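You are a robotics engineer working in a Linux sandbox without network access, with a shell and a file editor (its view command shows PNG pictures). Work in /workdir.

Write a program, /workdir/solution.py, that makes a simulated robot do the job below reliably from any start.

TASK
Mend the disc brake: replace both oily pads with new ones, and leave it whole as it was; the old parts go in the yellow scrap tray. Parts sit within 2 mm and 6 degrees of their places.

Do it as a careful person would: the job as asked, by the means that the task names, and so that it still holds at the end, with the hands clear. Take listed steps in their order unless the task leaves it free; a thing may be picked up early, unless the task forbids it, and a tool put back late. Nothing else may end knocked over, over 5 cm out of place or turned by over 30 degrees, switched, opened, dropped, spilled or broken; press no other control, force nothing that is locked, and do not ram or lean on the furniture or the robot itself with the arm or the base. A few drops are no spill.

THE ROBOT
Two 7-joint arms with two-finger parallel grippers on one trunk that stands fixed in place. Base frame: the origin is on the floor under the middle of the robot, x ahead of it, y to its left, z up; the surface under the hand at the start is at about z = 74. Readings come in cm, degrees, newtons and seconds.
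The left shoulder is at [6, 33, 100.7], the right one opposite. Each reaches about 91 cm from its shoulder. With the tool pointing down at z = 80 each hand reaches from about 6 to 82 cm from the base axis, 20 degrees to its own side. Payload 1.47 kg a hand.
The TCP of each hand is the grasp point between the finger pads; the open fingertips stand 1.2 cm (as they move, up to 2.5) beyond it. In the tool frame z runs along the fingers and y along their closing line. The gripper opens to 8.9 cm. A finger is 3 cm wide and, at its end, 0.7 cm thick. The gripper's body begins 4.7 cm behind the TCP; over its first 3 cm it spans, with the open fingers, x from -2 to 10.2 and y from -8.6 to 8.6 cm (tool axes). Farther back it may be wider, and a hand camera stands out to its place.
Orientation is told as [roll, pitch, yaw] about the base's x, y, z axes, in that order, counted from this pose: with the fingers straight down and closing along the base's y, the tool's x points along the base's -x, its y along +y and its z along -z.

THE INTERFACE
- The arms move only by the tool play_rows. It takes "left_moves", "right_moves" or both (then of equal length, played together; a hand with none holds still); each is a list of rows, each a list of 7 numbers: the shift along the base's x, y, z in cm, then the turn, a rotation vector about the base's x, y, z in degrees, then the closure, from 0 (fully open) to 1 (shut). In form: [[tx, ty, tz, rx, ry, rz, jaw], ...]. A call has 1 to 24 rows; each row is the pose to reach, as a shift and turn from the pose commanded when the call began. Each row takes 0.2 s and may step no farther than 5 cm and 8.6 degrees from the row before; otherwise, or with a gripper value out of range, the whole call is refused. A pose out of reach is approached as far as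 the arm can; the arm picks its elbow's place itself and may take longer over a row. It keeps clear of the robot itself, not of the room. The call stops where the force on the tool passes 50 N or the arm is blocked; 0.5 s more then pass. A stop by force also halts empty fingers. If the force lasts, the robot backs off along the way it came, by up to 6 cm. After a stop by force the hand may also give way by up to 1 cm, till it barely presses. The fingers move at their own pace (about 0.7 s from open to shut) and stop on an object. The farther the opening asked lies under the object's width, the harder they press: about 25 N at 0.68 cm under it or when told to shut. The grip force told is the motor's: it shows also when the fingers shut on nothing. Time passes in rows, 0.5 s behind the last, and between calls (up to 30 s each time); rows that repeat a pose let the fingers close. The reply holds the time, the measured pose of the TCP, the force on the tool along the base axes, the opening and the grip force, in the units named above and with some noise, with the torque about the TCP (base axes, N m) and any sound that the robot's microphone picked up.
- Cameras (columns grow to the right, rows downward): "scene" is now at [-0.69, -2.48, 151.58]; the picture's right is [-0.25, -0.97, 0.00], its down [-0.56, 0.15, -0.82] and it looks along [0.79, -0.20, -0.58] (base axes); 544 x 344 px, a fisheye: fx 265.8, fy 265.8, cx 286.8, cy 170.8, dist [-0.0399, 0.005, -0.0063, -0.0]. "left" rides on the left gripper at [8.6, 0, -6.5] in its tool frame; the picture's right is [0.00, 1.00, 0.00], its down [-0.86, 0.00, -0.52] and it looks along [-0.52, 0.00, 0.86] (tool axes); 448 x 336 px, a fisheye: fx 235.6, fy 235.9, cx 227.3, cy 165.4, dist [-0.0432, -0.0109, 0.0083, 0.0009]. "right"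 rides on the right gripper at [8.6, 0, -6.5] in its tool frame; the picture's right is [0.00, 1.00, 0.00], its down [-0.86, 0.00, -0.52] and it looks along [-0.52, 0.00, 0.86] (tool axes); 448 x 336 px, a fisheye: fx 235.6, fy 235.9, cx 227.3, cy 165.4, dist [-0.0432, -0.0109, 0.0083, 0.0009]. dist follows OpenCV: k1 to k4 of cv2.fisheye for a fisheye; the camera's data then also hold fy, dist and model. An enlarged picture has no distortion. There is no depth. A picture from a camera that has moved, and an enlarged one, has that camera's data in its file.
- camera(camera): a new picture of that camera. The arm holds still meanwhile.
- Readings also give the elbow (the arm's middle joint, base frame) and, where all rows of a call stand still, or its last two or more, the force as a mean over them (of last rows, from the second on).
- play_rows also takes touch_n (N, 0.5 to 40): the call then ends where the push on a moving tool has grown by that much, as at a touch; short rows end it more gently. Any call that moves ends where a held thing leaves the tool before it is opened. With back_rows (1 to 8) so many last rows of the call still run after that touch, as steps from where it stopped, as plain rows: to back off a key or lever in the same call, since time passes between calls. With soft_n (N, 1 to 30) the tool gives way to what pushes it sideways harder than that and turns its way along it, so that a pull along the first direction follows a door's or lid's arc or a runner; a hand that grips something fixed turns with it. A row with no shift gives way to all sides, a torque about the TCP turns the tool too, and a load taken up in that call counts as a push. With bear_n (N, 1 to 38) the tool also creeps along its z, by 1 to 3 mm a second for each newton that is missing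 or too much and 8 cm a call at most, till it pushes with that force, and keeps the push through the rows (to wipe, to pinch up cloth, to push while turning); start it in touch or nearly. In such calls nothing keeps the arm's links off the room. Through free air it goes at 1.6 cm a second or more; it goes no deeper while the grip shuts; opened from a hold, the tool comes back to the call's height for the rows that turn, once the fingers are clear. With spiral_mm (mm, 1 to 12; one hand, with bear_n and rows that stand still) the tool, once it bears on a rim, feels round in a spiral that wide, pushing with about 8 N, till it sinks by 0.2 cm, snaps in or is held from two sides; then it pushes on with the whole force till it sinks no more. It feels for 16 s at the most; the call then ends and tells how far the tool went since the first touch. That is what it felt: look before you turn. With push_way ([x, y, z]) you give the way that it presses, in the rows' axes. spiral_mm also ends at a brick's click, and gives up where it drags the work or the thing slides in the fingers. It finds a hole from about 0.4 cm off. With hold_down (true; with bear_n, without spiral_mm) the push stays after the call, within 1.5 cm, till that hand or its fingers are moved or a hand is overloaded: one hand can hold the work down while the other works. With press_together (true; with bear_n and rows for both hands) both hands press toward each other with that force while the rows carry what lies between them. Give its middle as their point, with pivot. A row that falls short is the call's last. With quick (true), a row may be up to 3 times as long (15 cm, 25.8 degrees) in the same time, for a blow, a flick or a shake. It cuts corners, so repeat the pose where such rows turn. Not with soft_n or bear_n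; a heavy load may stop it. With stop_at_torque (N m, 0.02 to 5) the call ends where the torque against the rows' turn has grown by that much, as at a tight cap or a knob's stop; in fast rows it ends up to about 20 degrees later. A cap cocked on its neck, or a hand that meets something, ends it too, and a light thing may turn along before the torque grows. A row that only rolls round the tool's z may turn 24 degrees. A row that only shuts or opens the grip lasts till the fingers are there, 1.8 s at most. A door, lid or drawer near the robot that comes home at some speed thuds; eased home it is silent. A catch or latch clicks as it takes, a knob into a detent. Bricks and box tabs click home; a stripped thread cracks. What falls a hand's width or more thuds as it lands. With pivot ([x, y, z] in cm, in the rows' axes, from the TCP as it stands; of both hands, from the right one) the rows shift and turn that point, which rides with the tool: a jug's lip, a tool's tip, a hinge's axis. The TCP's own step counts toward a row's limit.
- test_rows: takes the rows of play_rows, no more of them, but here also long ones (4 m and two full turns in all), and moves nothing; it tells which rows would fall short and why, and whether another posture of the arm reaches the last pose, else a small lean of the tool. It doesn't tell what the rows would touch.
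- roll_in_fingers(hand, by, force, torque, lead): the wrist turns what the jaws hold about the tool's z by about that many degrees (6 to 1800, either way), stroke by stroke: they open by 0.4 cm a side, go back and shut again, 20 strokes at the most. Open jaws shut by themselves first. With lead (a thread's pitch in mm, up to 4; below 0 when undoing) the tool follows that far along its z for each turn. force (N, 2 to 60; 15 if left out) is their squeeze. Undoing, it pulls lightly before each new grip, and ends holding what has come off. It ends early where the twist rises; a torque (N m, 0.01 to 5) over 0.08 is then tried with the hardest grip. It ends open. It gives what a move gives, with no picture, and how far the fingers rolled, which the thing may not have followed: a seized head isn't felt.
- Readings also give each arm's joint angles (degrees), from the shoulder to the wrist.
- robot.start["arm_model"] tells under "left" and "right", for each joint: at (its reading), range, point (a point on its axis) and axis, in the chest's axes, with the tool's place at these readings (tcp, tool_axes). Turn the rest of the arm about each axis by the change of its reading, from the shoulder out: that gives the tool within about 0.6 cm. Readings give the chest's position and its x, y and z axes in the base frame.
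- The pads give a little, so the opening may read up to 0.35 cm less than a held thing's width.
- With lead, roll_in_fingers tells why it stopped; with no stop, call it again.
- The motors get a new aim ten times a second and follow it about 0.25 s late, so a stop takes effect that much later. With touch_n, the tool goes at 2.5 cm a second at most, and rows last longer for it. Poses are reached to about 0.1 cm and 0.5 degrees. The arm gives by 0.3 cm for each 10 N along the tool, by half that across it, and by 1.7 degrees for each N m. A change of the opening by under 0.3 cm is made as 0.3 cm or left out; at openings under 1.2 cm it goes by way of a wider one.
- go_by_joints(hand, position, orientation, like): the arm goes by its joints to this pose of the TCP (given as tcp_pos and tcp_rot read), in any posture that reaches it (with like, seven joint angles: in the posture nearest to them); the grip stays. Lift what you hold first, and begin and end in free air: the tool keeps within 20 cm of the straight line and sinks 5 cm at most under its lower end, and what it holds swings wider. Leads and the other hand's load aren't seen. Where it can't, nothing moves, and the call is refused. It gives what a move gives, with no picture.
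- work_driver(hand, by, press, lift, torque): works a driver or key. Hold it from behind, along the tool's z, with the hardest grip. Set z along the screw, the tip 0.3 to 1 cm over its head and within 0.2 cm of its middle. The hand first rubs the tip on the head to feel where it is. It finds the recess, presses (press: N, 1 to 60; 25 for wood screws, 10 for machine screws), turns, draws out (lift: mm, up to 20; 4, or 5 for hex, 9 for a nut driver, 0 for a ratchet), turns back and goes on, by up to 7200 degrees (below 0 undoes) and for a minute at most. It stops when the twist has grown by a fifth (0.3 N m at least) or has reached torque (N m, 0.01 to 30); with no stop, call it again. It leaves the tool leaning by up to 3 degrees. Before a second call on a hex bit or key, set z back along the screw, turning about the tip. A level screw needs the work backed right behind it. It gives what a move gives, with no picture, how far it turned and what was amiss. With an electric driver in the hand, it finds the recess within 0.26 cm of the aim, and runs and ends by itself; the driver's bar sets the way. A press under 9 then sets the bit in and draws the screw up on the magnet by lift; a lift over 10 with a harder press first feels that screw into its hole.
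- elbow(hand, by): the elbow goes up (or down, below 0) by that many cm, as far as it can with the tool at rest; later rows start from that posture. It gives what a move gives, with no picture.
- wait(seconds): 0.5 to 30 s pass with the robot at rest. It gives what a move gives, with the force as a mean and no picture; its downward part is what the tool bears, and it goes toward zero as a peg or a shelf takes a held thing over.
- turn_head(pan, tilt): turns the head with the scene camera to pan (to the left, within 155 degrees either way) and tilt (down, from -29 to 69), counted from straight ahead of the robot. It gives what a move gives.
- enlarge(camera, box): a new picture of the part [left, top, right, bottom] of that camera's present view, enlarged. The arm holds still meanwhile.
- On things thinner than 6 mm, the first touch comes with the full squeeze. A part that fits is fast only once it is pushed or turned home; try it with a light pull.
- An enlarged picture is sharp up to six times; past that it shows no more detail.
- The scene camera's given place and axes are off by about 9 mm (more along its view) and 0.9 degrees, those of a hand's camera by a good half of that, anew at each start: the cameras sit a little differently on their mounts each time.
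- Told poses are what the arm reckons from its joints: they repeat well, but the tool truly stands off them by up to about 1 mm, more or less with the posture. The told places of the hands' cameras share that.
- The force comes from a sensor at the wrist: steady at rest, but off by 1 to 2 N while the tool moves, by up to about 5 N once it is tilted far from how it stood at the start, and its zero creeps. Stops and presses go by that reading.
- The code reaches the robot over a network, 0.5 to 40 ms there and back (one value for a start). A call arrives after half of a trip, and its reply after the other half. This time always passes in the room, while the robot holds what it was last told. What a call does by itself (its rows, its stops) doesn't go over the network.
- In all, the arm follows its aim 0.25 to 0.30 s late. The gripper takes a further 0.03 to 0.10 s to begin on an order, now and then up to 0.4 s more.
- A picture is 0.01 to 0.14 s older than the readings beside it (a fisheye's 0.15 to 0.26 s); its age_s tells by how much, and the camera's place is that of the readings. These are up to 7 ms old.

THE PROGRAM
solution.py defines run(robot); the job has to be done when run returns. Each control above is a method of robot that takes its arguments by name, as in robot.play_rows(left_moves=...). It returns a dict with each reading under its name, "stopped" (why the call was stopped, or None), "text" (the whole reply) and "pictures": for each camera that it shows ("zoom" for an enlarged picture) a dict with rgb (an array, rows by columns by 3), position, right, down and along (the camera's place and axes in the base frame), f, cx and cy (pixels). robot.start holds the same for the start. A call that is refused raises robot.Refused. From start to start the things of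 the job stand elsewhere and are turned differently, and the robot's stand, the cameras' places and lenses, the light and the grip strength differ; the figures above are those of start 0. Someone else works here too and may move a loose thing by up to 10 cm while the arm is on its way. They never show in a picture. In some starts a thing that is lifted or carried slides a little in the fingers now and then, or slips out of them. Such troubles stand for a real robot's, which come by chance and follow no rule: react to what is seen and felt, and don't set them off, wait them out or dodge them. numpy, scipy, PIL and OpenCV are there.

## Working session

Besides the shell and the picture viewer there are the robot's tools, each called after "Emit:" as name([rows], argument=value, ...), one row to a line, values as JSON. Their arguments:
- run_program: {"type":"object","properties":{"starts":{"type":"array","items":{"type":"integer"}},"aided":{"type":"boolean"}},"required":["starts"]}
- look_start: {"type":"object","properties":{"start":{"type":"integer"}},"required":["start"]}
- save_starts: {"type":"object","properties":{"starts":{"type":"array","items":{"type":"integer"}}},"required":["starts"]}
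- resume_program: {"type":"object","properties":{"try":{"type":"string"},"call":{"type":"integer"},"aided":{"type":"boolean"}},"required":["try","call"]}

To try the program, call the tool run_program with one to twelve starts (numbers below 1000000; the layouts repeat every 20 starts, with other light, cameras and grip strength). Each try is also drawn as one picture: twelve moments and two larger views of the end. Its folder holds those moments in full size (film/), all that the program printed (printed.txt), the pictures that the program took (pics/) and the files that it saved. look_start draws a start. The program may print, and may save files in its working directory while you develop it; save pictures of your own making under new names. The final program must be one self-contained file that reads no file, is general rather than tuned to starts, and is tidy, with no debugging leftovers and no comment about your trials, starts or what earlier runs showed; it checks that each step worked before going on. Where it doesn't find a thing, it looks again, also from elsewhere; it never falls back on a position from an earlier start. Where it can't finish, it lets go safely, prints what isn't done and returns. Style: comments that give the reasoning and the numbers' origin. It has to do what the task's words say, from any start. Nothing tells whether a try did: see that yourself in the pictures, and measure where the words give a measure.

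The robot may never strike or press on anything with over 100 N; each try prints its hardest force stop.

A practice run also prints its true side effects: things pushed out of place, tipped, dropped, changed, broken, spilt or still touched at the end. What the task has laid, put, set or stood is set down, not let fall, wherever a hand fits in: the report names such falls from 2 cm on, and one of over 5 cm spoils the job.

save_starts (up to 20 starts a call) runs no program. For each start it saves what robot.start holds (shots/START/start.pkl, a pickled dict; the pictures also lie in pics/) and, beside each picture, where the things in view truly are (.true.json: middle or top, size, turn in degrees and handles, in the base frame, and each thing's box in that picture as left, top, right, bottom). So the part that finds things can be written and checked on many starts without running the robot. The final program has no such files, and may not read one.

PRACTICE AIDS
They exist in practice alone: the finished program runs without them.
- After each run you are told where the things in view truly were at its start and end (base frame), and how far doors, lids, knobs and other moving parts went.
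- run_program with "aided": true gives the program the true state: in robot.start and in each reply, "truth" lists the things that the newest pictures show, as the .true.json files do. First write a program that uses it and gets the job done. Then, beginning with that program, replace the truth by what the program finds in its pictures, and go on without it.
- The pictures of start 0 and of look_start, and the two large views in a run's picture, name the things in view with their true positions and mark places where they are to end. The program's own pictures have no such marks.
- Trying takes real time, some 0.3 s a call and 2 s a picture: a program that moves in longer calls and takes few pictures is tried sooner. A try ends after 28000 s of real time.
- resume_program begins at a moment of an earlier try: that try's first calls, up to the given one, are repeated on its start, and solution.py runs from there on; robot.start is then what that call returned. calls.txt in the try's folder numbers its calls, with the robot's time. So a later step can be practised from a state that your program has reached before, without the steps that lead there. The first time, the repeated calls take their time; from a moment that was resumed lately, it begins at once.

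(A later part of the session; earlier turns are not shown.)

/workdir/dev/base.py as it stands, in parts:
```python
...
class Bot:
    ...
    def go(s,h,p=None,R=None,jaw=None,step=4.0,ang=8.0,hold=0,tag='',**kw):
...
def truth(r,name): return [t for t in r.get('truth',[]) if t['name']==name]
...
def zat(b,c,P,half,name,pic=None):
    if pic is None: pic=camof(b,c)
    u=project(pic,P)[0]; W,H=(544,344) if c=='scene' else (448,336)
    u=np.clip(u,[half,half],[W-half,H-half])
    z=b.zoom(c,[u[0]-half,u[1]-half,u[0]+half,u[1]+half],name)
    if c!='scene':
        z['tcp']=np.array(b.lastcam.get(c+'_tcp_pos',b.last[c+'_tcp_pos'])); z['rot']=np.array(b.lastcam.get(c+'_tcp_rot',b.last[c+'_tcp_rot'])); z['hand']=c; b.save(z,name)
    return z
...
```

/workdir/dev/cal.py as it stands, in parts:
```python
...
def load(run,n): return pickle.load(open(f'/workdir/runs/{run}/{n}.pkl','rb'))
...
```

Emit:
run_program(starts=[1,2,3,4,5,9,11,12,13,17,26,47], aided=true)

```text
start 1: the program ran to its end; ended at 112 s after 82 calls; force stops 0; side effects: none; picture: runs/009_start1/film.png
truly, at the start (base frame, cm): new silver pad middle [50.5, 24.0, 77.3], turned -90.0 degrees; new silver pad middle [50.5, 18.0, 77.3], turned 90.0 degrees; pad pin middle [50.5, 6.7, 82.3], turned 0.0 degrees; oily pad middle [50.5, 7.5, 81.9], turned -90.0 degrees; oily pad middle [50.5, 6.5, 81.9], turned 90.0 degrees; scrap tray top [49.5, -9.5, 75.3], turned -90.0 degrees; brake caliper middle [50.5, 7.0, 78.8], turned -90.0 degrees; yellow scrap tray middle [49.5, -9.5, 75.9], turned -90.0 degrees; brake board middle [48.5, 7.0, 75.1], turned -90.0 degrees; brake leaflet middle [75.5, 10.7, 87.3], turned -97.0 degrees
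truly, at the end (base frame, cm): new silver pad middle [51.0, 7.8, 81.9], turned -87.0 degrees; new silver pad middle [51.0, 6.8, 81.9], turned 93.0 degrees; pad pin middle [51.1, 5.5, 82.3], turned 3.0 degrees; oily pad middle [49.6, -7.1, 75.6], turned -91.0 degrees; oily pad middle [49.7, -12.2, 75.6], turned -90.0 degrees; scrap tray top [49.6, -9.5, 75.3], turned -90.0 degrees; brake caliper middle [51.0, 7.3, 78.8], turned -87.0 degrees; brake board middle [48.6, 7.0, 75.1], turned -90.0 degrees; yellow scrap tray middle [49.6, -9.5, 75.9], turned -90.0 degrees; brake leaflet middle [75.5, 10.7, 87.3], turned -97.0 degrees
hold l [46.88, 11.51, 78.82] F [-4.0, 3.2, 17.4] w 0.0 g 22.3  
grip pin r [50.46, 3.68, 84.23] F [0.9, 0.2, 0.1] w 1.09 g 28.0  
pull r [50.45, -0.82, 84.25] F [-0.1, 0.0, 0.1] w 1.09 g 27.7  ['heard: pop']
  MOVED pull brake caliper [ 0.  -0.1  0.   0. ]
  laid [([50.5, 7.4, 81.9], 0), ([49.6, -12.2, 75.6], 95)]
  MOVED lift old brake caliper [0.1 0.  0.  0. ]
  laid [([49.6, -7.1, 75.6], 85), ([49.6, -12.2, 75.6], 95)]
seat l [50.46, 7.32, 84.82] F [0.1, -0.4, -0.6] w 4.17 g 28.3 stopped in row 
  seated [([0.0, 0.5, 81.9], 0), ([-0.1, 11.1, 77.3], 1)]
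seat l [50.47, 5.52, 85.6] F [0.2, 0.7, -0.3] w 4.17 g 28.0 stopped in row 
  seated [([0.0, 0.5, 81.9], 0), ([-0.1, -0.5, 81.9], 0)]
hold l [47.05, 11.39, 78.84] F [-5.4, 3.8, 18.3] w 0.0 g 22.2  
in1 r [50.59, 1.43, 84.1] F [-1.6, -4.6, 1.6] w 1.09 g 27.7  
  SLIP from (array([3.03, 0.04, 1.83]), 90) in1 103.6 right pad pin [2.99 0.   1.77] 92 0.0 w 1.09 g 27.7
in2 r [51.08, 3.09, 84.04] F [0.4, -15.5, 2.8] w 1.09 g 28.2  
  SLIP from (array([2.99, 0.  , 1.77]), 92) in2 106.4 right pad pin [ 2.55 -0.    1.67] 91 1.0 w 1.09 g 28.2
  MOVED in2 brake caliper [0.4 0.4 0.  0.3]
  MOVED in2 yellow scrap tray [0.1 0.  0.  0. ]
pin [ 0.1 -1.7 82.3]
END pin [ 0.1 -1.8 82.3]

start 2: the program ran to its end; ended at 103 s after 82 calls; force stops 0; side effects: none; picture: runs/009_start2/film.png
truly, at the start (base frame, cm): new silver pad middle [45.5, 19.0, 77.3], turned -90.0 degrees; new silver pad middle [45.5, 13.0, 77.3], turned 90.0 degrees; pad pin middle [45.5, 1.6, 82.3], turned 0.0 degrees; oily pad middle [45.5, 2.5, 81.9], turned -90.0 degrees; oily pad middle [45.5, 1.5, 81.9], turned 90.0 degrees; scrap tray top [44.5, -14.5, 75.3], turned -90.0 degrees; yellow scrap tray middle [44.5, -14.5, 75.9], turned -90.0 degrees; brake caliper middle [45.5, 2.0, 78.8], turned -90.0 degrees; brake board middle [43.5, 2.0, 75.1], turned -90.0 degrees; brake leaflet middle [68.6, 7.4, 87.3], turned -88.0 degrees; green lead middle [58.6, -41.0, 74.3]; green plug middle [70.2, -38.0, 74.6], turned -90.0 degrees
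truly, at the end (base frame, cm): new silver pad middle [45.6, 2.4, 81.9], turned -90.0 degrees; new silver pad middle [45.6, 1.4, 81.9], turned 90.0 degrees; pad pin middle [45.7, 1.2, 82.3], turned 0.0 degrees; oily pad middle [44.5, -11.8, 75.6], turned -90.0 degrees; oily pad middle [44.4, -16.9, 75.6], turned -90.0 degrees; scrap tray top [44.5, -14.5, 75.3], turned -90.0 degrees; brake caliper middle [45.7, 1.9, 78.8], turned -90.0 degrees; brake board middle [43.5, 2.0, 75.1], turned -90.0 degrees; yellow scrap tray middle [44.5, -14.5, 75.9], turned -90.0 degrees; brake leaflet middle [68.6, 7.4, 87.3], turned -88.0 degrees
hold l [42.01, 6.5, 78.99] F [-5.5, 5.1, 17.5] w 0.0 g 19.8  
grip pin r [45.54, -1.35, 84.24] F [2.0, -1.2, 2.1] w 1.09 g 25.8  
  MOVED grip pin brake caliper [ 0.  -0.1  0.   0. ]
pull r [45.47, -5.86, 84.27] F [-0.1, 0.1, 0.0] w 1.09 g 26.0  ['heard: pop']
  laid [([45.5, 2.3, 81.9], 0), ([44.3, -16.8, 75.6], 95)]
  laid [([44.5, -11.8, 75.6], 85), ([44.4, -16.9, 75.6], 95)]
seat l [45.57, 2.29, 85.88] F [-0.6, -0.4, -0.3] w 4.16 g 25.7 stopped in row 
  seated [([0.0, 0.4, 81.9], 0), ([0.0, 11.0, 77.3], 1)]
seat l [45.56, 0.36, 84.54] F [0.2, -1.1, 0.6] w 4.16 g 26.2 stopped in row 
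  seated [([0.0, 0.4, 81.9], 0), ([0.0, -0.5, 81.9], 0)]
hold l [41.96, 6.39, 78.97] F [-6.8, 5.4, 18.8] w 0.0 g 19.6  
  MOVED hold brake caliper [ 0.  -0.1  0.   0. ]
  SLIP from (array([2.96, 0.03, 1.88]), 91) back 91.8 right pad pin [ 2.95 -0.03  1.62] 87 2.0 w 0.96 g 25.7
  MOVED front brake caliper [0.1 0.  0.  0. ]
in1 r [45.6, -3.49, 83.94] F [1.5, -2.1, -0.4] w 0.96 g 26.2  
  SLIP from (array([ 2.95, -0.03,  1.62]), 87) in1 95.0 right pad pin [2.9  0.01 1.52] 89 0.0 w 0.96 g 26.2
in2 r [45.69, -1.69, 83.83] F [-0.3, -16.4, 3.1] w 0.91 g 25.5  
  SLIP from (array([2.9 , 0.01, 1.52]), 89) in2 97.7 right pad pin [ 2.92 -0.08  1.48] 91 0.0 w 0.91 g 25.5
  MOVED in2 brake caliper [0.  0.1 0.  0. ]
pin [ 0.  -0.7 82.3]
  MOVED  brake caliper [0.1 0.  0.  0. ]
END pin [ 0.  -0.7 82.3]

start 3: the program ran to its end; ended at 101 s after 82 calls; force stops 0; side effects: none; picture: runs/009_start3/film.png
truly, at the start (base frame, cm): new silver pad middle [50.5, 19.0, 77.3], turned -90.0 degrees; new silver pad middle [50.5, 13.0, 77.3], turned 90.0 degrees; pad pin middle [50.5, 1.7, 82.3], turned 0.0 degrees; oily pad middle [50.5, 2.5, 81.9], turned -90.0 degrees; oily pad middle [50.5, 1.5, 81.9], turned 90.0 degrees; scrap tray top [49.5, -14.5, 75.3], turned -90.0 degrees; yellow scrap tray middle [49.5, -14.5, 75.9], turned -90.0 degrees; brake caliper middle [50.5, 2.0, 78.8], turned -90.0 degrees; brake board middle [48.5, 2.0, 75.1], turned -90.0 degrees; green lead middle [63.7, -41.0, 74.3]; brake leaflet middle [74.8, 4.6, 87.3], turned -83.0 degrees
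truly, at the end (base frame, cm): new silver pad middle [50.7, 2.5, 81.9], turned -90.0 degrees; new silver pad middle [50.8, 1.5, 81.9], turned 91.0 degrees; pad pin middle [50.8, 1.7, 82.3], turned 1.0 degrees; oily pad middle [49.6, -12.2, 75.6], turned -90.0 degrees; oily pad middle [49.5, -17.3, 75.6], turned -90.0 degrees; scrap tray top [49.6, -14.5, 75.3], turned -90.0 degrees; brake caliper middle [50.8, 2.0, 78.8], turned -89.0 degrees; brake board middle [48.6, 2.0, 75.1], turned -90.0 degrees; yellow scrap tray middle [49.6, -14.5, 75.9], turned -90.0 degrees; brake leaflet middle [74.8, 4.6, 87.3], turned -83.0 degrees
hold l [46.88, 6.47, 78.91] F [-4.9, 4.6, 19.3] w 0.0 g 18.0  
grip pin r [50.55, -1.26, 84.23] F [0.8, 0.0, 0.3] w 1.09 g 24.2  
pull r [50.58, -5.71, 84.24] F [-0.1, 0.0, -0.3] w 1.09 g 23.8  ['heard: pop']
  MOVED pull brake caliper [0.1 0.  0.  0. ]
  MOVED pin up brake caliper [ 0.  -0.1  0.   0. ]
  laid [([50.6, 2.4, 81.9], 0), ([49.5, -17.3, 75.6], 95)]
  laid [([49.6, -12.2, 75.6], 85), ([49.5, -17.3, 75.6], 95)]
seat l [50.66, 2.38, 86.55] F [-0.6, 0.0, 0.6] w 4.15 g 23.9 stopped in row 
  seated [([0.0, 0.5, 81.9], 0), ([-0.1, 11.1, 77.3], 1)]
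seat l [50.6, 0.44, 86.6] F [-0.1, 0.1, 0.3] w 4.15 g 23.1 stopped in row 
  seated [([0.0, 0.5, 81.9], 0), ([0.0, -0.5, 81.9], 0)]
hold l [47.1, 6.3, 78.91] F [-5.5, 4.7, 19.5] w 0.0 g 17.8  
in1 r [50.61, -3.05, 84.23] F [1.4, -1.9, -0.9] w 1.09 g 23.7  
in2 r [50.72, -1.1, 84.19] F [0.5, -10.3, 1.4] w 1.09 g 24.1  ['heard: snap']
  MOVED in2 brake caliper [0.1 0.1 0.  0.1]
  MOVED in2 yellow scrap tray [0.1 0.  0.  0. ]
pin [ 0.  -0.3 82.3]
  MOVED  brake caliper [0.1 0.  0.  0. ]
END pin [ 0.  -0.3 82.3]

start 4: the program ran to its end; ended at 106 s after 82 calls; force stops 0; side effects: none; picture: runs/009_start4/film.png
truly, at the start (base frame, cm): new silver pad middle [50.5, 29.0, 77.3], turned -90.0 degrees; new silver pad middle [50.5, 23.0, 77.3], turned 90.0 degrees; pad pin middle [50.5, 11.6, 82.3], turned 0.0 degrees; oily pad middle [50.5, 12.5, 81.9], turned -90.0 degrees; oily pad middle [50.5, 11.5, 81.9], turned 90.0 degrees; scrap tray top [49.5, -4.5, 75.3], turned -90.0 degrees; yellow scrap tray middle [49.5, -4.5, 75.9], turned -90.0 degrees; brake caliper middle [50.5, 12.0, 78.8], turned -90.0 degrees; brake board middle [48.5, 12.0, 75.1], turned -90.0 degrees
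truly, at the end (base frame, cm): new silver pad middle [50.9, 12.7, 81.9], turned -88.0 degrees; new silver pad middle [50.9, 11.7, 81.9], turned 92.0 degrees; pad pin middle [50.9, 11.4, 82.3], turned 2.0 degrees; oily pad middle [49.4, -2.2, 75.6], turned -90.0 degrees; oily pad middle [49.5, -7.2, 75.6], turned -90.0 degrees; scrap tray top [49.6, -4.5, 75.3], turned -90.0 degrees; brake caliper middle [50.9, 12.2, 78.8], turned -88.0 degrees; brake board middle [48.6, 12.0, 75.1], turned -90.0 degrees; yellow scrap tray middle [49.6, -4.5, 75.9], turned -90.0 degrees; brake leaflet middle [74.5, 10.2, 87.3], turned -99.0 degrees
hold l [46.97, 16.55, 78.95] F [-3.5, 1.7, 11.1] w 0.0 g 21.9  
  MOVED  brake caliper [0.1 0.  0.  0. ]
grip pin r [50.57, 8.72, 84.26] F [2.1, 1.1, 0.8] w 1.07 g 28.3  
pull r [50.46, 4.27, 84.28] F [-0.1, 0.1, -0.1] w 1.07 g 28.0  ['heard: pop']
  laid [([50.6, 12.4, 81.9], 0), ([49.5, -7.2, 75.6], 95)]
  laid [([49.4, -2.2, 75.6], 85), ([49.5, -7.2, 75.6], 95)]
seat l [50.61, 12.45, 85.04] F [0.0, -0.6, -0.1] w 4.15 g 27.9 stopped in row 
  seated [([0.0, 0.4, 81.9], 0), ([-0.1, 11.0, 77.3], 1)]
seat l [50.62, 10.6, 84.42] F [-0.1, 0.5, 0.8] w 4.15 g 28.0 stopped in row 
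  seated [([0.0, 0.4, 81.9], 0), ([0.0, -0.6, 81.9], 1)]
hold l [47.03, 16.46, 78.91] F [-5.0, 2.6, 18.3] w 0.0 g 21.7  
  MOVED hold brake caliper [ 0.  -0.1  0.   0. ]
in1 r [50.66, 6.56, 84.14] F [-0.1, -4.9, 2.8] w 1.07 g 28.1  
in2 r [50.96, 8.6, 84.2] F [-0.6, -17.1, 5.8] w 1.13 g 28.1  
  MOVED in2 brake caliper [0.3 0.3 0.  0.2]
  MOVED in2 yellow scrap tray [0.1 0.  0.  0. ]
pin [ 0.  -0.8 82.3]
END pin [ 0.  -0.8 82.3]

start 5: the program ran to its end; ended at 104 s after 82 calls; force stops 0; side effects: none; picture: runs/009_start5/film.png
truly, at the start (base frame, cm): new silver pad middle [45.5, 19.0, 77.3], turned -90.0 degrees; new silver pad middle [45.5, 13.0, 77.3], turned 90.0 degrees; pad pin middle [45.5, 1.7, 82.3], turned 0.0 degrees; oily pad middle [45.5, 2.5, 81.9], turned -90.0 degrees; oily pad middle [45.5, 1.5, 81.9], turned 90.0 degrees; scrap tray top [44.5, -14.5, 75.3], turned -90.0 degrees; brake caliper middle [45.5, 2.0, 78.8], turned -90.0 degrees; yellow scrap tray middle [44.5, -14.5, 75.9], turned -90.0 degrees; brake board middle [43.5, 2.0, 75.1], turned -90.0 degrees; brake leaflet middle [68.6, 4.9, 87.3], turned -87.0 degrees; green lead middle [58.7, -41.0, 74.3]
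truly, at the end (base frame, cm): new silver pad middle [45.7, 2.4, 81.9], turned -90.0 degrees; new silver pad middle [45.7, 1.4, 81.9], turned 90.0 degrees; pad pin middle [45.7, 1.5, 82.3], turned 0.0 degrees; oily pad middle [44.6, -12.2, 75.6], turned -91.0 degrees; oily pad middle [44.5, -17.3, 75.6], turned -90.0 degrees; scrap tray top [44.6, -14.5, 75.3], turned -90.0 degrees; brake caliper middle [45.7, 1.9, 78.8], turned -90.0 degrees; brake board middle [43.6, 2.0, 75.1], turned -90.0 degrees; yellow scrap tray middle [44.6, -14.5, 75.9], turned -90.0 degrees; brake leaflet middle [68.6, 4.9, 87.3], turned -87.0 degrees
hold l [42.03, 6.49, 78.87] F [-4.0, 5.3, 18.8] w 0.0 g 22.0  
grip pin r [45.51, -1.3, 84.31] F [0.2, -0.1, 0.4] w 1.08 g 28.1  
pull r [45.54, -5.77, 84.3] F [0.1, -0.1, 0.1] w 1.08 g 27.7  ['heard: pop']
  MOVED pull brake caliper [ 0.  -0.1  0.   0. ]
  MOVED park brake caliper [0.1 0.  0.  0. ]
  laid [([45.6, 2.4, 81.9], 0), ([44.5, -17.3, 75.6], 95)]
  SLIP from (array([-1.08,  0.03,  2.49]), 1) lower old 47.5 left oily pad [-0.89 -0.02  2.56] 45 -91.0 w 4.15 g 27.8
  laid [([44.6, -12.2, 75.6], 85), ([44.5, -17.3, 75.6], 95)]
seat l [45.62, 2.19, 86.27] F [0.2, 0.5, -0.1] w 4.15 g 28.0 stopped in row 
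  seated [([0.0, 0.5, 81.9], 1), ([-0.1, 11.1, 77.3], 1)]
seat l [45.57, 0.55, 86.48] F [0.0, 0.4, 0.2] w 4.15 g 28.3 stopped in row 
  seated [([0.0, 0.5, 81.9], 0), ([0.0, -0.5, 81.9], 0)]
hold l [42.07, 6.38, 78.89] F [-3.9, 4.5, 16.0] w 0.0 g 21.9  
in1 r [45.57, -3.2, 84.3] F [1.5, -1.9, -0.7] w 1.08 g 27.7  
in2 r [45.62, -1.33, 84.26] F [-1.5, -12.9, 3.5] w 1.08 g 27.7  ['heard: snap']
pin [ 0.  -0.3 82.3]
  MOVED  yellow scrap tray [0.1 0.  0.  0. ]
  MOVED  brake caliper [0.1 0.  0.  0. ]
END pin [ 0.  -0.4 82.3]

start 9: the program ran to its end; ended at 103 s after 82 calls; force stops 0; side effects: none; picture: runs/009_start9/film.png
truly, at the start (base frame, cm): new silver pad middle [45.5, 14.0, 77.3], turned -90.0 degrees; new silver pad middle [45.5, 8.0, 77.3], turned 90.0 degrees; pad pin middle [45.5, -3.3, 82.3], turned 0.0 degrees; oily pad middle [45.5, -2.5, 81.9], turned -90.0 degrees; oily pad middle [45.5, -3.5, 81.9], turned 90.0 degrees; scrap tray top [44.5, -19.5, 75.3], turned -90.0 degrees; yellow scrap tray middle [44.5, -19.5, 75.9], turned -90.0 degrees; brake caliper middle [45.5, -3.0, 78.8], turned -90.0 degrees; brake board middle [43.5, -3.0, 75.1], turned -90.0 degrees; brake leaflet middle [67.2, -0.6, 87.3], turned -92.0 degrees; green lead middle [58.7, -46.0, 74.3]
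truly, at the end (base frame, cm): new silver pad middle [45.7, -2.7, 81.9], turned -90.0 degrees; new silver pad middle [45.6, -3.6, 81.9], turned 90.0 degrees; pad pin middle [45.6, -3.5, 82.3], turned 0.0 degrees; oily pad middle [44.5, -17.2, 75.6], turned -90.0 degrees; oily pad middle [44.5, -22.3, 75.6], turned -90.0 degrees; scrap tray top [44.6, -19.5, 75.3], turned -90.0 degrees; brake caliper middle [45.6, -3.1, 78.8], turned -90.0 degrees; brake board middle [43.6, -3.0, 75.1], turned -90.0 degrees; yellow scrap tray middle [44.6, -19.5, 75.9], turned -90.0 degrees; brake leaflet middle [67.2, -0.6, 87.3], turned -92.0 degrees
hold l [42.0, 1.53, 78.93] F [-4.6, 4.9, 18.3] w 0.0 g 21.8  
grip pin r [45.54, -6.26, 84.22] F [1.5, -0.4, -0.1] w 1.07 g 27.8  
pull r [45.45, -10.71, 84.24] F [0.2, -0.1, 0.2] w 1.07 g 28.1  ['heard: pop']
  MOVED pull brake caliper [ 0.  -0.1  0.   0. ]
  MOVED pin up brake caliper [0.1 0.  0.  0. ]
  SLIP from (array([2.9 , 0.04, 1.85]), 89) park 19.8 right pad pin [ 2.71 -0.01  1.92] 89 -1.0 w 1.07 g 27.9
  laid [([45.6, -2.6, 81.9], 0), ([44.5, -22.3, 75.6], 95)]
  laid [([44.5, -17.1, 75.6], 85), ([44.5, -22.3, 75.6], 95)]
seat l [45.6, -2.71, 85.34] F [-0.1, -1.4, -1.1] w 4.14 g 28.4 stopped in row 
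  seated [([0.0, 0.5, 81.9], 0), ([-0.1, 11.1, 77.3], 1)]
seat l [45.6, -4.58, 86.42] F [-0.3, -0.2, -0.5] w 4.14 g 27.9 stopped in row 
  seated [([0.0, 0.5, 81.9], 0), ([0.0, -0.5, 81.9], 0)]
hold l [42.1, 1.37, 78.94] F [-2.3, 4.3, 16.4] w 0.0 g 21.9  
  SLIP from (array([ 2.71, -0.01,  1.92]), 89) front 94.4 right pad pin [ 2.88 -0.06  1.91] 89 0.0 w 1.07 g 28.3
in1 r [45.66, -8.03, 84.17] F [0.2, -1.5, -0.1] w 1.07 g 27.1  
  SLIP from (array([ 2.88, -0.06,  1.91]), 89) in1 95.8 right pad pin [ 2.83 -0.07  1.86] 91 0.0 w 1.07 g 27.1
in2 r [45.68, -6.28, 84.19] F [-1.6, -14.0, 3.8] w 1.07 g 27.8  ['heard: snap']
pin [ 0.  -0.4 82.3]
  MOVED  yellow scrap tray [0.1 0.  0.  0. ]
END pin [ 0.  -0.4 82.3]

start 11: the program ran to its end; ended at 67 s after 82 calls; force stops 0; side effects: none; picture: runs/009_start11/film.png
truly, at the start (base frame, cm): new silver pad middle [45.5, 29.0, 77.3], turned -90.0 degrees; new silver pad middle [45.5, 23.0, 77.3], turned 90.0 degrees; pad pin middle [45.5, 11.6, 82.3], turned 0.0 degrees; oily pad middle [45.5, 12.5, 81.9], turned -90.0 degrees; oily pad middle [45.5, 11.5, 81.9], turned 90.0 degrees; scrap tray top [44.5, -4.5, 75.3], turned -90.0 degrees; yellow scrap tray middle [44.5, -4.5, 75.9], turned -90.0 degrees; brake caliper middle [45.5, 12.0, 78.8], turned -90.0 degrees; brake board middle [43.5, 12.0, 75.1], turned -90.0 degrees; brake leaflet middle [68.8, 14.6, 87.3], turned -87.0 degrees; green lead middle [58.6, -31.0, 74.3]
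truly, at the end (base frame, cm): new silver pad middle [45.5, 29.0, 77.3], turned -90.0 degrees; new silver pad middle [45.5, 23.0, 77.3], turned 90.0 degrees; pad pin middle [45.5, 11.6, 82.3], turned 0.0 degrees; oily pad middle [45.5, 12.5, 81.9], turned -90.0 degrees; oily pad middle [45.5, 11.5, 81.9], turned 90.0 degrees; scrap tray top [44.5, -4.5, 75.3], turned -90.0 degrees; brake caliper middle [45.5, 12.0, 78.8], turned -90.0 degrees; brake board middle [43.5, 12.0, 75.1], turned -90.0 degrees; brake leaflet middle [68.8, 14.6, 87.3], turned -87.0 degrees; yellow scrap tray middle [44.5, -4.5, 75.9], turned -90.0 degrees
 body); the commanded pose is now the measured one ['stops so far: 8']
  SLIP from (array([-7.04, 19.83, 24.83]), 90) back 57.4 right pad pin [-6.14 19.71 24.37] 90 0.0 w 0.0 g 22.8
front r [38.44, -7.93, 106.82] F [0.0, 0.1, -0.2] w 0.0 g 22.5 stopped in row 2 (left hand): the arm was blocked (arm near the robot's body); the commanded pose is now the measured one ['the left forearm leant on something, up to 45 N', 'hardest press of base, trunk or arm so far: 44 N', 'stops so far: 9']
  SLIP from (array([-6.14, 19.71, 24.37]), 90) front 58.3 right pad pin [-5.07 19.99 24.64] 90 0.0 w 0.0 g 22.5
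front r [38.45, -7.93, 106.83] F [0.0, 0.0, -0.1] w 0.0 g 23.0 stopped in row 1 (left hand): the arm was blocked (forearm on the robot's body); the commanded pose is now the measured one ['the left forearm leant on something, up to 60 N', 'hardest press of base, trunk or arm so far: 60 N', 'stops so far: 10']
in1 r [38.41, -5.72, 106.83] F [-0.1, -0.1, 0.0] w 0.0 g 22.8  ['the left forearm leant on something, up to 47 N', 'hardest press of base, trunk or arm so far: 60 N', 'stops so far: 10']
  SLIP from (array([-5.07, 19.99, 24.64]), 90) in1 61.0 right pad pin [-5.3  17.79 24.65] 90 0.0 w 0.0 g 22.8
in2 r [38.43, -3.12, 106.83] F [0.0, -0.2, 0.0] w 0.0 g 22.3  ['the left forearm leant on something, up to 44 N', 'hardest press of base, trunk or arm so far: 60 N', 'stops so far: 10']
  SLIP from (array([-5.3 , 17.79, 24.65]), 90) in2 63.7 right pad pin [-5.5  15.19 24.64] 90 0.0 w 0.0 g 22.3
pin [ 0.  -0.4 82.3]
 r [38.43, -3.12, 106.84] F [-0.1, -0.2, -0.1] w 2.4 g 0.1  ['the left forearm leant on something, up to 43 N', 'hardest press of base, trunk or arm so far: 60 N', 'stops so far: 10']
 r [38.46, -4.12, 116.76] F [0.0, 0.1, -0.5] w 2.4 g 0.0  ['the left forearm leant on something, up to 45 N', 'hardest press of base, trunk or arm so far: 60 N', 'stops so far: 10']
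 l [39.64, 19.86, 94.29] F [-0.8, 0.0, -0.2] w 0.0 g 20.9 stopped in row 1 (left hand): the arm was blocked; the commanded pose is now the measured one ['the left forearm leant on something, up to 52 N', 'hardest press of base, trunk or arm so far: 60 N', 'stops so far: 11']
 l [39.56, 19.98, 94.84] F [-0.6, -0.2, -0.4] w 5.2 g 0.1 stopped in row 2 (left hand): the arm was blocked (forearm on the robot's body); the commanded pose is now the measured one ['the left forearm leant on something, up to 42 N', 'hardest press of base, trunk or arm so far: 60 N', 'stops so far: 12']
END pin [ 0.  -0.4 82.3]

start 12: the program ran to its end; ended at 100 s after 82 calls; force stops 0; side effects: none; picture: runs/009_start12/film.png
truly, at the start (base frame, cm): new silver pad middle [55.5, 14.0, 77.3], turned -90.0 degrees; new silver pad middle [55.5, 8.0, 77.3], turned 90.0 degrees; pad pin middle [55.5, -3.3, 82.3], turned 0.0 degrees; oily pad middle [55.5, -2.5, 81.9], turned -90.0 degrees; oily pad middle [55.5, -3.5, 81.9], turned 90.0 degrees; scrap tray top [54.5, -19.5, 75.3], turned -90.0 degrees; yellow scrap tray middle [54.5, -19.5, 75.9], turned -90.0 degrees; brake caliper middle [55.5, -3.0, 78.8], turned -90.0 degrees; brake board middle [53.5, -3.0, 75.1], turned -90.0 degrees
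truly, at the end (base frame, cm): new silver pad middle [55.7, -2.6, 81.9], turned -90.0 degrees; new silver pad middle [55.6, -3.6, 81.9], turned 90.0 degrees; pad pin middle [55.7, -3.9, 82.3], turned 0.0 degrees; oily pad middle [54.6, -17.1, 75.6], turned -90.0 degrees; oily pad middle [54.6, -22.0, 75.6], turned -90.0 degrees; scrap tray top [54.6, -19.5, 75.3], turned -90.0 degrees; brake caliper middle [55.7, -3.1, 78.8], turned -90.0 degrees; brake board middle [53.6, -3.0, 75.1], turned -90.0 degrees; yellow scrap tray middle [54.6, -19.5, 75.9], turned -90.0 degrees; brake leaflet middle [79.2, 1.3, 87.3], turned -93.0 degrees
hold l [52.02, 1.5, 78.97] F [-5.6, 5.9, 19.7] w 0.0 g 21.6  
grip pin r [55.52, -6.2, 84.27] F [1.9, -0.2, 0.1] w 1.08 g 27.9  
pull r [55.43, -10.68, 84.25] F [0.2, 0.4, -0.2] w 1.08 g 27.9  ['heard: pop']
  MOVED pull brake caliper [ 0.  -0.1  0.   0. ]
  laid [([55.5, -2.6, 81.9], 0), ([54.6, -22.0, 75.6], 95)]
  laid [([54.6, -17.1, 75.6], 85), ([54.6, -22.0, 75.6], 95)]
seat l [55.48, -2.67, 86.57] F [0.1, -1.0, -0.4] w 4.16 g 27.8 stopped in row 
  seated [([0.1, 0.5, 81.9], 0), ([0.0, 11.1, 77.3], 1)]
seat l [55.51, -4.47, 84.84] F [0.5, 0.1, -0.8] w 4.16 g 27.9 stopped in row 
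  seated [([0.1, 0.5, 81.9], 0), ([0.0, -0.5, 81.9], 0)]
hold l [51.93, 1.38, 78.93] F [-6.7, 6.0, 18.9] w 0.0 g 21.9  
  MOVED back brake caliper [ 0.1 -0.1  0.   0. ]
in1 r [55.61, -8.45, 84.18] F [-1.0, -4.4, 2.0] w 1.08 g 28.0  
  MOVED in1 brake caliper [ 0.   0.   0.  -0.1]
in2 r [55.69, -6.7, 84.2] F [-3.9, -16.1, 4.2] w 1.08 g 28.1  
  MOVED in2 brake caliper [0.1 0.1 0.  0.1]
  MOVED in2 yellow scrap tray [0.1 0.  0.  0. ]
pin [ 0.  -0.8 82.3]
END pin [ 0.  -0.8 82.3]

start 13: the program ran to its end; ended at 105 s after 82 calls; force stops 0; side effects: none; picture: runs/009_start13/film.png
truly, at the start (base frame, cm): new silver pad middle [55.5, 19.0, 77.3], turned -90.0 degrees; new silver pad middle [55.5, 13.0, 77.3], turned 90.0 degrees; oily pad middle [55.5, 2.5, 81.9], turned -90.0 degrees; oily pad middle [55.5, 1.5, 81.9], turned 90.0 degrees; scrap tray top [54.5, -14.5, 75.3], turned -90.0 degrees; brake caliper middle [55.5, 2.0, 78.8], turned -90.0 degrees; brake board middle [53.5, 2.0, 75.1], turned -90.0 degrees; yellow scrap tray middle [54.5, -14.5, 75.9], turned -90.0 degrees
truly, at the end (base frame, cm): new silver pad middle [55.8, 2.4, 81.9], turned -90.0 degrees; new silver pad middle [55.8, 1.3, 81.9], turned 90.0 degrees; pad pin middle [55.8, 1.1, 82.3], turned 0.0 degrees; oily pad middle [54.6, -12.1, 75.6], turned -90.0 degrees; oily pad middle [54.6, -17.0, 75.6], turned -90.0 degrees; scrap tray top [54.6, -14.5, 75.3], turned -90.0 degrees; brake caliper middle [55.8, 1.9, 78.8], turned -90.0 degrees; brake board middle [53.6, 2.0, 75.1], turned -90.0 degrees; yellow scrap tray middle [54.6, -14.5, 75.9], turned -90.0 degrees; brake leaflet middle [80.5, 5.0, 87.3], turned -99.0 degrees
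hold l [51.97, 6.47, 78.91] F [-6.3, 4.8, 18.5] w 0.0 g 18.1  
grip pin r [55.52, -1.26, 84.21] F [0.7, -0.4, -0.1] w 1.07 g 23.9  
  MOVED grip pin brake caliper [0.1 0.  0.  0. ]
pull r [55.58, -5.7, 84.26] F [-0.1, 0.2, -0.4] w 1.07 g 23.9  ['heard: pop']
  MOVED pull brake caliper [ 0.  -0.2  0.  -0.1]
  laid [([55.6, 2.3, 81.9], 0), ([54.6, -17.0, 75.6], 95)]
  laid [([54.5, -12.0, 75.6], 85), ([54.6, -17.0, 75.6], 95)]
seat l [55.56, 2.28, 86.55] F [-0.4, 0.1, -0.6] w 4.16 g 23.6 stopped in row 
  seated [([0.0, 0.5, 81.9], 0), ([-0.1, 11.2, 77.3], 1)]
seat l [55.49, 0.39, 85.32] F [-0.5, -0.1, -1.1] w 4.16 g 23.9 stopped in row 
  seated [([0.0, 0.5, 81.9], 0), ([0.0, -0.5, 81.9], 0)]
  SLIP from (array([2.9 , 0.02, 1.85]), 89)  87.4 right pad pin [2.83 0.02 1.76] 87 2.0 w 0.97 g 23.8
hold l [52.13, 6.32, 78.94] F [-5.5, 4.4, 17.8] w 0.0 g 17.8  
  MOVED front brake caliper [0.1 0.  0.  0. ]
in1 r [55.62, -3.32, 84.07] F [2.1, -1.9, 0.0] w 0.92 g 24.1  
  SLIP from (array([2.83, 0.02, 1.76]), 87) in1 96.0 right pad pin [ 2.82 -0.03  1.67] 89 0.0 w 0.92 g 24.1
in2 r [55.78, -1.71, 84.0] F [-1.2, -16.2, 1.9] w 0.97 g 23.4  
  MOVED in2 brake caliper [0.1 0.1 0.  0.1]
  MOVED in2 yellow scrap tray [0.1 0.  0.  0. ]
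pin [ 0.  -0.8 82.3]
END pin [ 0.  -0.8 82.3]

start 17: the program ran to its end; ended at 87 s after 82 calls; force stops 0; side effects: none; picture: runs/009_start17/film.png
truly, at the start (base frame, cm): new silver pad middle [55.5, 29.0, 77.3], turned -90.0 degrees; new silver pad middle [55.5, 23.0, 77.3], turned 90.0 degrees; oily pad middle [55.5, 12.5, 81.9], turned -90.0 degrees; oily pad middle [55.5, 11.5, 81.9], turned 90.0 degrees; scrap tray top [54.5, -4.5, 75.3], turned -90.0 degrees; yellow scrap tray middle [54.5, -4.5, 75.9], turned -90.0 degrees; brake caliper middle [55.5, 12.0, 78.8], turned -90.0 degrees; brake board middle [53.5, 12.0, 75.1], turned -90.0 degrees
truly, at the end (base frame, cm): new silver pad middle [55.6, 29.0, 77.3], turned -90.0 degrees; new silver pad middle [55.5, 23.0, 77.3], turned 90.0 degrees; pad pin middle [55.8, 11.5, 82.3], turned 1.0 degrees; oily pad middle [55.8, 12.7, 81.9], turned -89.0 degrees; oily pad middle [55.8, 11.7, 81.9], turned 91.0 degrees; scrap tray top [54.5, -4.5, 75.3], turned -90.0 degrees; brake caliper middle [55.8, 12.2, 78.8], turned -89.0 degrees; brake board middle [53.5, 12.0, 75.1], turned -90.0 degrees; yellow scrap tray middle [54.5, -4.5, 75.9], turned -90.0 degrees; brake leaflet middle [80.4, 17.2, 87.3], turned -96.0 degrees
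s)']
 l [51.35, 17.68, 118.99] F [0.1, 0.6, 0.3] w 5.0 g 0.1  ['left hand out of reach, approached as far as the arm can: row 1 (row 1: joint 7 at its end (1 is at the shoulder); short by 3.2 cm and 7.0 degrees)']
 l [51.34, 17.7, 118.83] F [0.0, 0.2, 1.0] w 5.0 g 0.1  ['left hand out of reach, approached as far as the arm can: row 1 (row 1: joint 7 at its end (1 is at the shoulder); short by 1.8 cm and 3.0 degrees)']
lift new l [51.33, 17.7, 119.21] F [0.0, 0.2, 0.3] w 0.0 g 22.8  ['left hand out of reach, approached as far as the arm can: row 1 (row 1: joint 7 at its end (1 is at the shoulder); short by 0.6 cm and 0.0 degrees)']
lift new l [51.36, 17.53, 119.87] F [0.0, 0.5, 0.3] w 0.0 g 22.9  ['left hand out of reach, approached as far as the arm can: row 1 (row 1: joint 7 at its end (1 is at the shoulder); short by 2.0 cm and 1.0 degrees)']
  SLIP from (array([ 9.04,  5.63, 41.09]), 1) lift new 59.4 left new silver pad [ 9.34  5.54 41.73] 1 90.0 w 0.0 g 22.9
carry new l [51.35, 17.55, 119.87] F [-0.2, 0.6, 0.5] w 0.0 g 23.3  ['left hand out of reach, approached as far as the arm can: row 1 (row 1: joint 7 at its end (1 is at the shoulder); short by 3.4 cm and 8.0 degrees)']
enter l [51.35, 17.55, 119.87] F [-0.2, 0.7, 0.6] w 0.0 g 23.1  ['left hand out of reach, approached as far as the arm can: row 1 (row 1: joint 7 at its end (1 is at the shoulder); short by 2.1 cm and 8.0 degrees)']
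side l [51.35, 17.55, 119.87] F [0.0, 0.6, 0.5] w 0.0 g 22.3  ['left hand out of reach, approached as far as the arm can: row 1 (row 1: joint 7 at its end (1 is at the shoulder); short by 2.1 cm and 8.0 degrees)']
seat l [51.35, 17.55, 119.87] F [-0.4, 0.5, 0.4] w 0.0 g 22.5  ['left hand out of reach, approached as far as the arm can: row 1 (row 1: joint 7 at its end (1 is at the shoulder); short by 2.0 cm and 8.0 degrees)']
 l [51.32, 17.54, 120.16] F [0.0, 0.6, 0.3] w 5.0 g 0.1  ['left hand out of reach, approached as far as the arm can: row 1 (row 1: joint 7 at its end (1 is at the shoulder); short by 2.2 cm and 0.0 degrees)']
  seated [([-0.1, 17.0, 77.3], 1), ([-0.1, 11.0, 77.3], 1)]
hold l [52.1, 16.51, 79.0] F [-3.4, 1.5, 18.9] w 0.0 g 22.3  
in1 r [55.67, 6.6, 84.14] F [-1.3, -4.3, 0.3] w 0.95 g 28.2  
in2 r [55.82, 8.61, 84.11] F [-5.3, -14.9, 4.4] w 0.95 g 27.9  
  SLIP from (array([ 2.88, -0.02,  1.93]), 90) in2 81.1 right pad pin [ 2.92 -0.01  1.76] 91 1.0 w 0.95 g 27.9
  MOVED in2 brake caliper [0.2 0.2 0.  0.1]
pin [ 0.  -0.7 82.3]
END pin [ 0.  -0.7 82.3]

start 26: the program ran to its end; ended at 102 s after 82 calls; force stops 0; side effects: none; picture: runs/009_start26/film.png
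truly, at the start (base frame, cm): new silver pad middle [45.5, 19.0, 77.3], turned -90.0 degrees; new silver pad middle [45.5, 13.0, 77.3], turned 90.0 degrees; pad pin middle [45.5, 1.7, 82.3], turned 0.0 degrees; oily pad middle [45.5, 2.5, 81.9], turned -90.0 degrees; oily pad middle [45.5, 1.5, 81.9], turned 90.0 degrees; scrap tray top [44.5, -14.5, 75.3], turned -90.0 degrees; yellow scrap tray middle [44.5, -14.5, 75.9], turned -90.0 degrees; brake caliper middle [45.5, 2.0, 78.8], turned -90.0 degrees; brake board middle [43.5, 2.0, 75.1], turned -90.0 degrees; green lead middle [58.7, -41.0, 74.3]; brake leaflet middle [67.8, 9.0, 87.3], turned -84.0 degrees; green plug middle [70.2, -38.0, 74.6], turned -90.0 degrees
truly, at the end (base frame, cm): new silver pad middle [45.7, 2.4, 81.9], turned -90.0 degrees; new silver pad middle [45.6, 1.4, 81.9], turned 90.0 degrees; pad pin middle [45.6, 1.5, 82.3], turned 0.0 degrees; oily pad middle [44.6, -12.1, 75.6], turned -90.0 degrees; oily pad middle [44.5, -17.3, 75.6], turned -89.0 degrees; scrap tray top [44.6, -14.5, 75.3], turned -90.0 degrees; brake caliper middle [45.6, 1.9, 78.8], turned -90.0 degrees; brake board middle [43.5, 2.0, 75.1], turned -90.0 degrees; yellow scrap tray middle [44.6, -14.5, 75.9], turned -90.0 degrees; brake leaflet middle [67.8, 9.0, 87.3], turned -84.0 degrees
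hold l [41.98, 6.52, 78.92] F [-3.5, 4.9, 19.1] w 0.0 g 22.0  
grip pin r [45.48, -1.27, 84.29] F [0.3, -0.2, -0.3] w 1.08 g 28.0  
pull r [45.5, -5.75, 84.28] F [-0.4, 0.1, -0.1] w 1.08 g 27.8  ['heard: pop']
  MOVED pull brake caliper [ 0.  -0.1  0.   0. ]
  MOVED park brake caliper [0.1 0.  0.  0. ]
  laid [([45.6, 2.4, 81.9], 0), ([44.5, -17.3, 75.6], 95)]
  laid [([44.5, -12.1, 75.6], 85), ([44.5, -17.3, 75.6], 95)]
seat l [45.58, 2.27, 86.59] F [-0.3, 0.0, 0.3] w 4.18 g 28.3 stopped in row 
  seated [([0.0, 0.5, 81.9], 0), ([-0.1, 11.1, 77.3], 1)]
seat l [45.61, 0.41, 86.56] F [0.3, 0.0, 0.1] w 4.18 g 27.7 stopped in row 
  seated [([0.0, 0.5, 81.9], 0), ([0.0, -0.5, 81.9], 0)]
hold l [42.06, 6.38, 78.95] F [-5.1, 4.9, 18.7] w 0.0 g 22.3  
in1 r [45.42, -3.42, 84.29] F [1.6, -4.6, 1.5] w 1.12 g 28.0  
in2 r [45.53, -1.29, 84.25] F [0.3, -11.9, 3.2] w 1.08 g 28.3  ['heard: snap']
pin [ 0.  -0.4 82.3]
  MOVED  yellow scrap tray [0.1 0.  0.  0. ]
END pin [ 0.  -0.4 82.3]

start 47: the program ran to its end; ended at 106 s after 82 calls; force stops 0; side effects: none; picture: runs/009_start47/film.png
truly, at the start (base frame, cm): new silver pad middle [45.5, 19.0, 77.3], turned -90.0 degrees; new silver pad middle [45.5, 13.0, 77.3], turned 90.0 degrees; pad pin middle [45.5, 1.6, 82.3], turned 0.0 degrees; oily pad middle [45.5, 2.5, 81.9], turned -90.0 degrees; oily pad middle [45.5, 1.5, 81.9], turned 90.0 degrees; scrap tray top [44.5, -14.5, 75.3], turned -90.0 degrees; yellow scrap tray middle [44.5, -14.5, 75.9], turned -90.0 degrees; brake caliper middle [45.5, 2.0, 78.8], turned -90.0 degrees; brake board middle [43.5, 2.0, 75.1], turned -90.0 degrees; brake leaflet middle [66.9, 4.7, 87.3], turned -87.0 degrees; green lead middle [58.6, -41.0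, 74.3]
truly, at the end (base frame, cm): new silver pad middle [45.8, 2.5, 81.9], turned -89.0 degrees; new silver pad middle [45.8, 1.5, 81.9], turned 91.0 degrees; pad pin middle [45.8, 0.9, 82.3], turned 1.0 degrees; oily pad middle [44.6, -12.3, 75.6], turned -90.0 degrees; oily pad middle [44.5, -17.3, 75.6], turned -90.0 degrees; scrap tray top [44.6, -14.5, 75.3], turned -90.0 degrees; brake caliper middle [45.8, 2.0, 78.8], turned -89.0 degrees; brake board middle [43.6, 2.0, 75.1], turned -90.0 degrees; yellow scrap tray middle [44.6, -14.5, 75.9], turned -90.0 degrees; brake leaflet middle [66.9, 4.7, 87.3], turned -87.0 degrees
hold l [41.95, 6.49, 78.85] F [-5.9, 5.4, 19.7] w 0.0 g 22.3  
grip pin r [45.52, -1.26, 84.23] F [2.2, 0.1, 0.7] w 1.07 g 27.6  
pull r [45.5, -5.77, 84.25] F [0.4, 0.4, 0.5] w 1.07 g 28.2  ['heard: pop']
  MOVED pull brake caliper [ 0.  -0.1  0.   0. ]
  MOVED park brake caliper [0.1 0.  0.  0. ]
  laid [([45.6, 2.4, 81.9], 0), ([44.5, -17.3, 75.6], 95)]
  laid [([44.6, -12.3, 75.6], 85), ([44.5, -17.3, 75.6], 95)]
seat l [45.65, 2.38, 86.18] F [0.4, -0.4, -0.1] w 4.15 g 28.2 stopped in row 
  seated [([0.0, 0.5, 81.9], 0), ([-0.1, 11.1, 77.3], 1)]
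seat l [45.66, 0.5, 86.6] F [-0.4, -0.4, 0.2] w 4.15 g 28.0 stopped in row 
  seated [([0.0, 0.5, 81.9], 0), ([0.0, -0.5, 81.9], 0)]
hold l [42.06, 6.35, 78.88] F [-4.3, 4.4, 16.4] w 0.0 g 21.7  
  MOVED back brake caliper [0.1 0.  0.  0. ]
in1 r [45.71, -3.21, 84.09] F [-1.5, -1.9, 0.9] w 1.07 g 27.6  
  SLIP from (array([2.87, 0.  , 1.84]), 90) in1 98.1 right pad pin [ 2.82 -0.02  1.77] 92 0.0 w 1.07 g 27.6
in2 r [45.84, -1.59, 84.03] F [-3.6, -16.5, 5.0] w 0.95 g 27.8  
  SLIP from (array([ 2.82, -0.02,  1.77]), 92) in2 100.8 right pad pin [ 2.53 -0.04  1.67] 90 1.0 w 0.95 g 27.8
  MOVED in2 brake caliper [0.1 0.1 0.  0.1]
  MOVED in2 yellow scrap tray [0.1 0.  0.  0. ]
pin [ 0.  -1.1 82.3]
END pin [ 0.  -1.1 82.3]
```

```bash
cd /workdir/runs; head -3 009_start11/printed.txt | cut -c1-330; echo; grep -n -m3 "reach" 009_start17/printed.txt | cut -c1-260; python3 - <<'EOF'
import pickle,numpy as np
for s in range(20):
    d=pickle.load(open(f'/workdir/shots/{s}/start.pkl','rb'))
    print(s,np.int32(d['left_joint angles']),np.int32(d['right_joint angles']))
EOF
```

```text
 l [39.01, 17.46, 88.24] F [-0.6, -0.2, 0.0] w 0.0 g 22.4  ["left hand out of reach, approached as far as the arm can: row 2 (row 2: the arm would meet the robot's body; short by 2.2 cm and 0.0 degrees)"]
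touch l [39.02, 17.46, 88.26] F [-0.6, -0.2, -0.2] w 0.0 g 22.4  ["left hand out of reach, approached as far as the arm can: row 1 (row 1: the arm would meet the robot's body; short by 3.5 cm and 0.0 degrees)"]
hold l [39.06, 17.43, 86.22] F [-0.8, 0.0, -0.1] w 0.0 g 22.6  ["left hand out of reach, approached as far as the arm can: row 4 (row 4: the arm would meet the robot's body; short by 0.0 cm and 0.0 degrees)"]

5: l [51.41, 17.86, 93.65] F [-0.1, 0.7, 0.4] w 5.2 g 0.0  ['left hand out of reach, approached as far as the arm can: row 4 (row 4: joint 7 at its end (1 is at the shoulder); short by 0.8 cm and 7.0 degrees)']
6: l [51.41, 17.86, 93.64] F [-0.1, 0.5, 0.5] w 5.2 g 0.1  ['left hand out of reach, approached as far as the arm can: row 1 (row 1: joint 7 at its end (1 is at the shoulder); short by 1.4 cm and 8.0 degrees)']
7:carry old l [51.48, 17.49, 98.51] F [-0.3, 0.8, 0.2] w 0.0 g 22.5  ['left hand out of reach, approached as far as the arm can: row 1 (row 1: joint 7 at its end (1 is at the shoulder); short by 1.8 cm and 6.0 degrees)']
0 [  90  -42  -61  119  -36   85 -139] [  93  -35  -53  116  -27   87 -132]
1 [  84  -37  -47  120  -26   87 -135] [  55  -19  -17  117   -5   81 -139]
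2 [  72  -25  -54  123  -21   73 -152] [  33   -5   -3  118    0   67 -150]
3 [  72  -25  -40  117  -16   83 -143] [  95  -28  -63  112  -25   82 -140]
4 [  74  -48  -40  126  -29   93 -137] [  39  -12    0  113    0   78 -141]
5 [  51  -15  -25  125   -7   69 -150] [  66  -16  -36  119  -10   74 -146]
6 [  39  -25   -6  119   -2   85 -147] [  35   -6   -6  114    0   72 -150]
7 [  74  -21  -48  118  -16   76 -148] [  64  -13  -34  116   -7   75 -147]
8 [  72  -28  -64  117  -26   76 -163] [  83  -17  -50  118  -14   73 -141]
9 [  38  -19  -15  124   -5   75 -154] [  82  -24  -50  121  -19   75 -139]
10 [  94  -41  -55  122  -32   85 -129] [  47  -15   -9  117   -2   78 -140]
11 [-82 -19  61 113  17  76 153] [  46  -14   -7  114   -1   79 -140]
12 [  38  -19  -14  118   -5   80 -154] [  81  -27  -49  122  -21   77 -139]
13 [  73  -22  -42  118  -15   79 -143] [  58  -21  -19  114   -7   85 -139]
14 [  71  -28  -40  119  -18   82 -143] [  66  -19  -37  120  -12   75 -146]
15 [  84  -40  -45  116  -27   94 -135] [  46  -17   -9  111   -2   85 -142]
16 [  74  -20  -44  125  -15   69 -143] [  61  -26  -23  121  -10   84 -138]
17 [-57 -27  44 118  18  82 161] [  37  -11    1  113    0   77 -140]
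18 [  73  -21  -42  116  -14   79 -143] [  47   -8  -18  120   -2   67 -150]
19 [  67  -41  -37  124  -24   90 -142] [  37  -11    1  113    0   77 -140]
```

```bash
cd /workdir && cat > dev/e6.py <<'EOF'
def run(robot):
    b=Bot(robot); h='left'; p0=b.p[h].copy(); out=open('log.txt','w')
    z=zat(b,'left',[45.5,2,82],60,'ent'); 
    cal=np.array(truth(b.lastcam,'brake caliper')[0]['centre']); pad=max(truth(b.lastcam,'new silver pad'),key=lambda t:t['centre'][2])
    print(p0,cal,pad['centre'],pad['tilt'],file=out)
    for dx,dy in [(0,.22),(0,.12),(0,.02),(0,.32),(.15,.17),(-.15,.17),(0,-.08)]:
        b.go(h,[p0[0]+dx,p0[1]+dy,86.9],hold=2); s=''
        for zz in (86.6,86.4,86.2,86.0,85.7,85.3,84.9,84.6,84.4):
            l=b.go(h,[p0[0]+dx,p0[1]+dy,zz],hold=2); pad=max(truth(l,'new silver pad'),key=lambda t:t['centre'][2])
            f=l['left_force']; q=l['left_tcp_pos']
            s+=f"\n   z{q[2]:.2f} y{q[1]-p0[1]:.2f} x{q[0]-p0[0]:.2f} F{f} pad{pad['centre']} t{pad['tilt']}"
            if f[2]>3: break
        print(dx,dy,s,file=out)
    out.close()
EOF
cat dev/base.py dev/e6.py > solution.py
```

```text
(no output)
```

Emit:
resume_program(try="008_start0", call=48, aided=true)

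```text
start 0: the program ran to its end; ended at 119 s after 51 calls; force stops 0; side effects: new pad left is still touched; brake pin is still touched; picture: runs/010_start0/film.png
truly, at the start (base frame, cm): new silver pad middle [45.5, 19.0, 77.3], turned -90.0 degrees; new silver pad middle [45.5, 13.0, 77.3], turned 90.0 degrees; pad pin middle [45.5, 1.7, 82.3], turned 0.0 degrees; oily pad middle [45.5, 2.5, 81.9], turned -90.0 degrees; oily pad middle [45.5, 1.5, 81.9], turned 90.0 degrees; scrap tray top [44.5, -14.5, 75.3], turned -90.0 degrees; yellow scrap tray middle [44.5, -14.5, 75.9], turned -90.0 degrees; brake caliper middle [45.5, 2.0, 78.8], turned -90.0 degrees; brake board middle [43.5, 2.0, 75.1], turned -90.0 degrees; brake leaflet middle [68.6, 2.9, 87.3], turned -89.0 degrees; green lead middle [58.7, -41.0, 74.3]
truly, at the end (base frame, cm): new silver pad middle [45.4, 2.1, 83.8], turned -90.0 degrees; new silver pad middle [45.5, 13.0, 77.3], turned 90.0 degrees; pad pin middle [31.5, -25.0, 86.0], turned 0.0 degrees; oily pad middle [44.5, -12.3, 75.6], turned -90.0 degrees; oily pad middle [44.6, -17.2, 75.6], turned -90.0 degrees; scrap tray top [44.5, -14.5, 75.3], turned -90.0 degrees; brake caliper middle [45.4, 2.0, 78.8], turned -90.0 degrees; brake board middle [43.5, 2.0, 75.1], turned -90.0 degrees; yellow scrap tray middle [44.5, -14.5, 75.9], turned -90.0 degrees; brake leaflet middle [68.6, 2.9, 87.3], turned -89.0 degrees; green lead middle [58.7, -41.0, 74.3]; red lead middle [58.7, -53.4, 74.3]; green plug middle [70.2, -38.0, 74.6], turned -90.0 degrees; green plug middle [70.2, -44.0, 74.6], turned -90.0 degrees
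```

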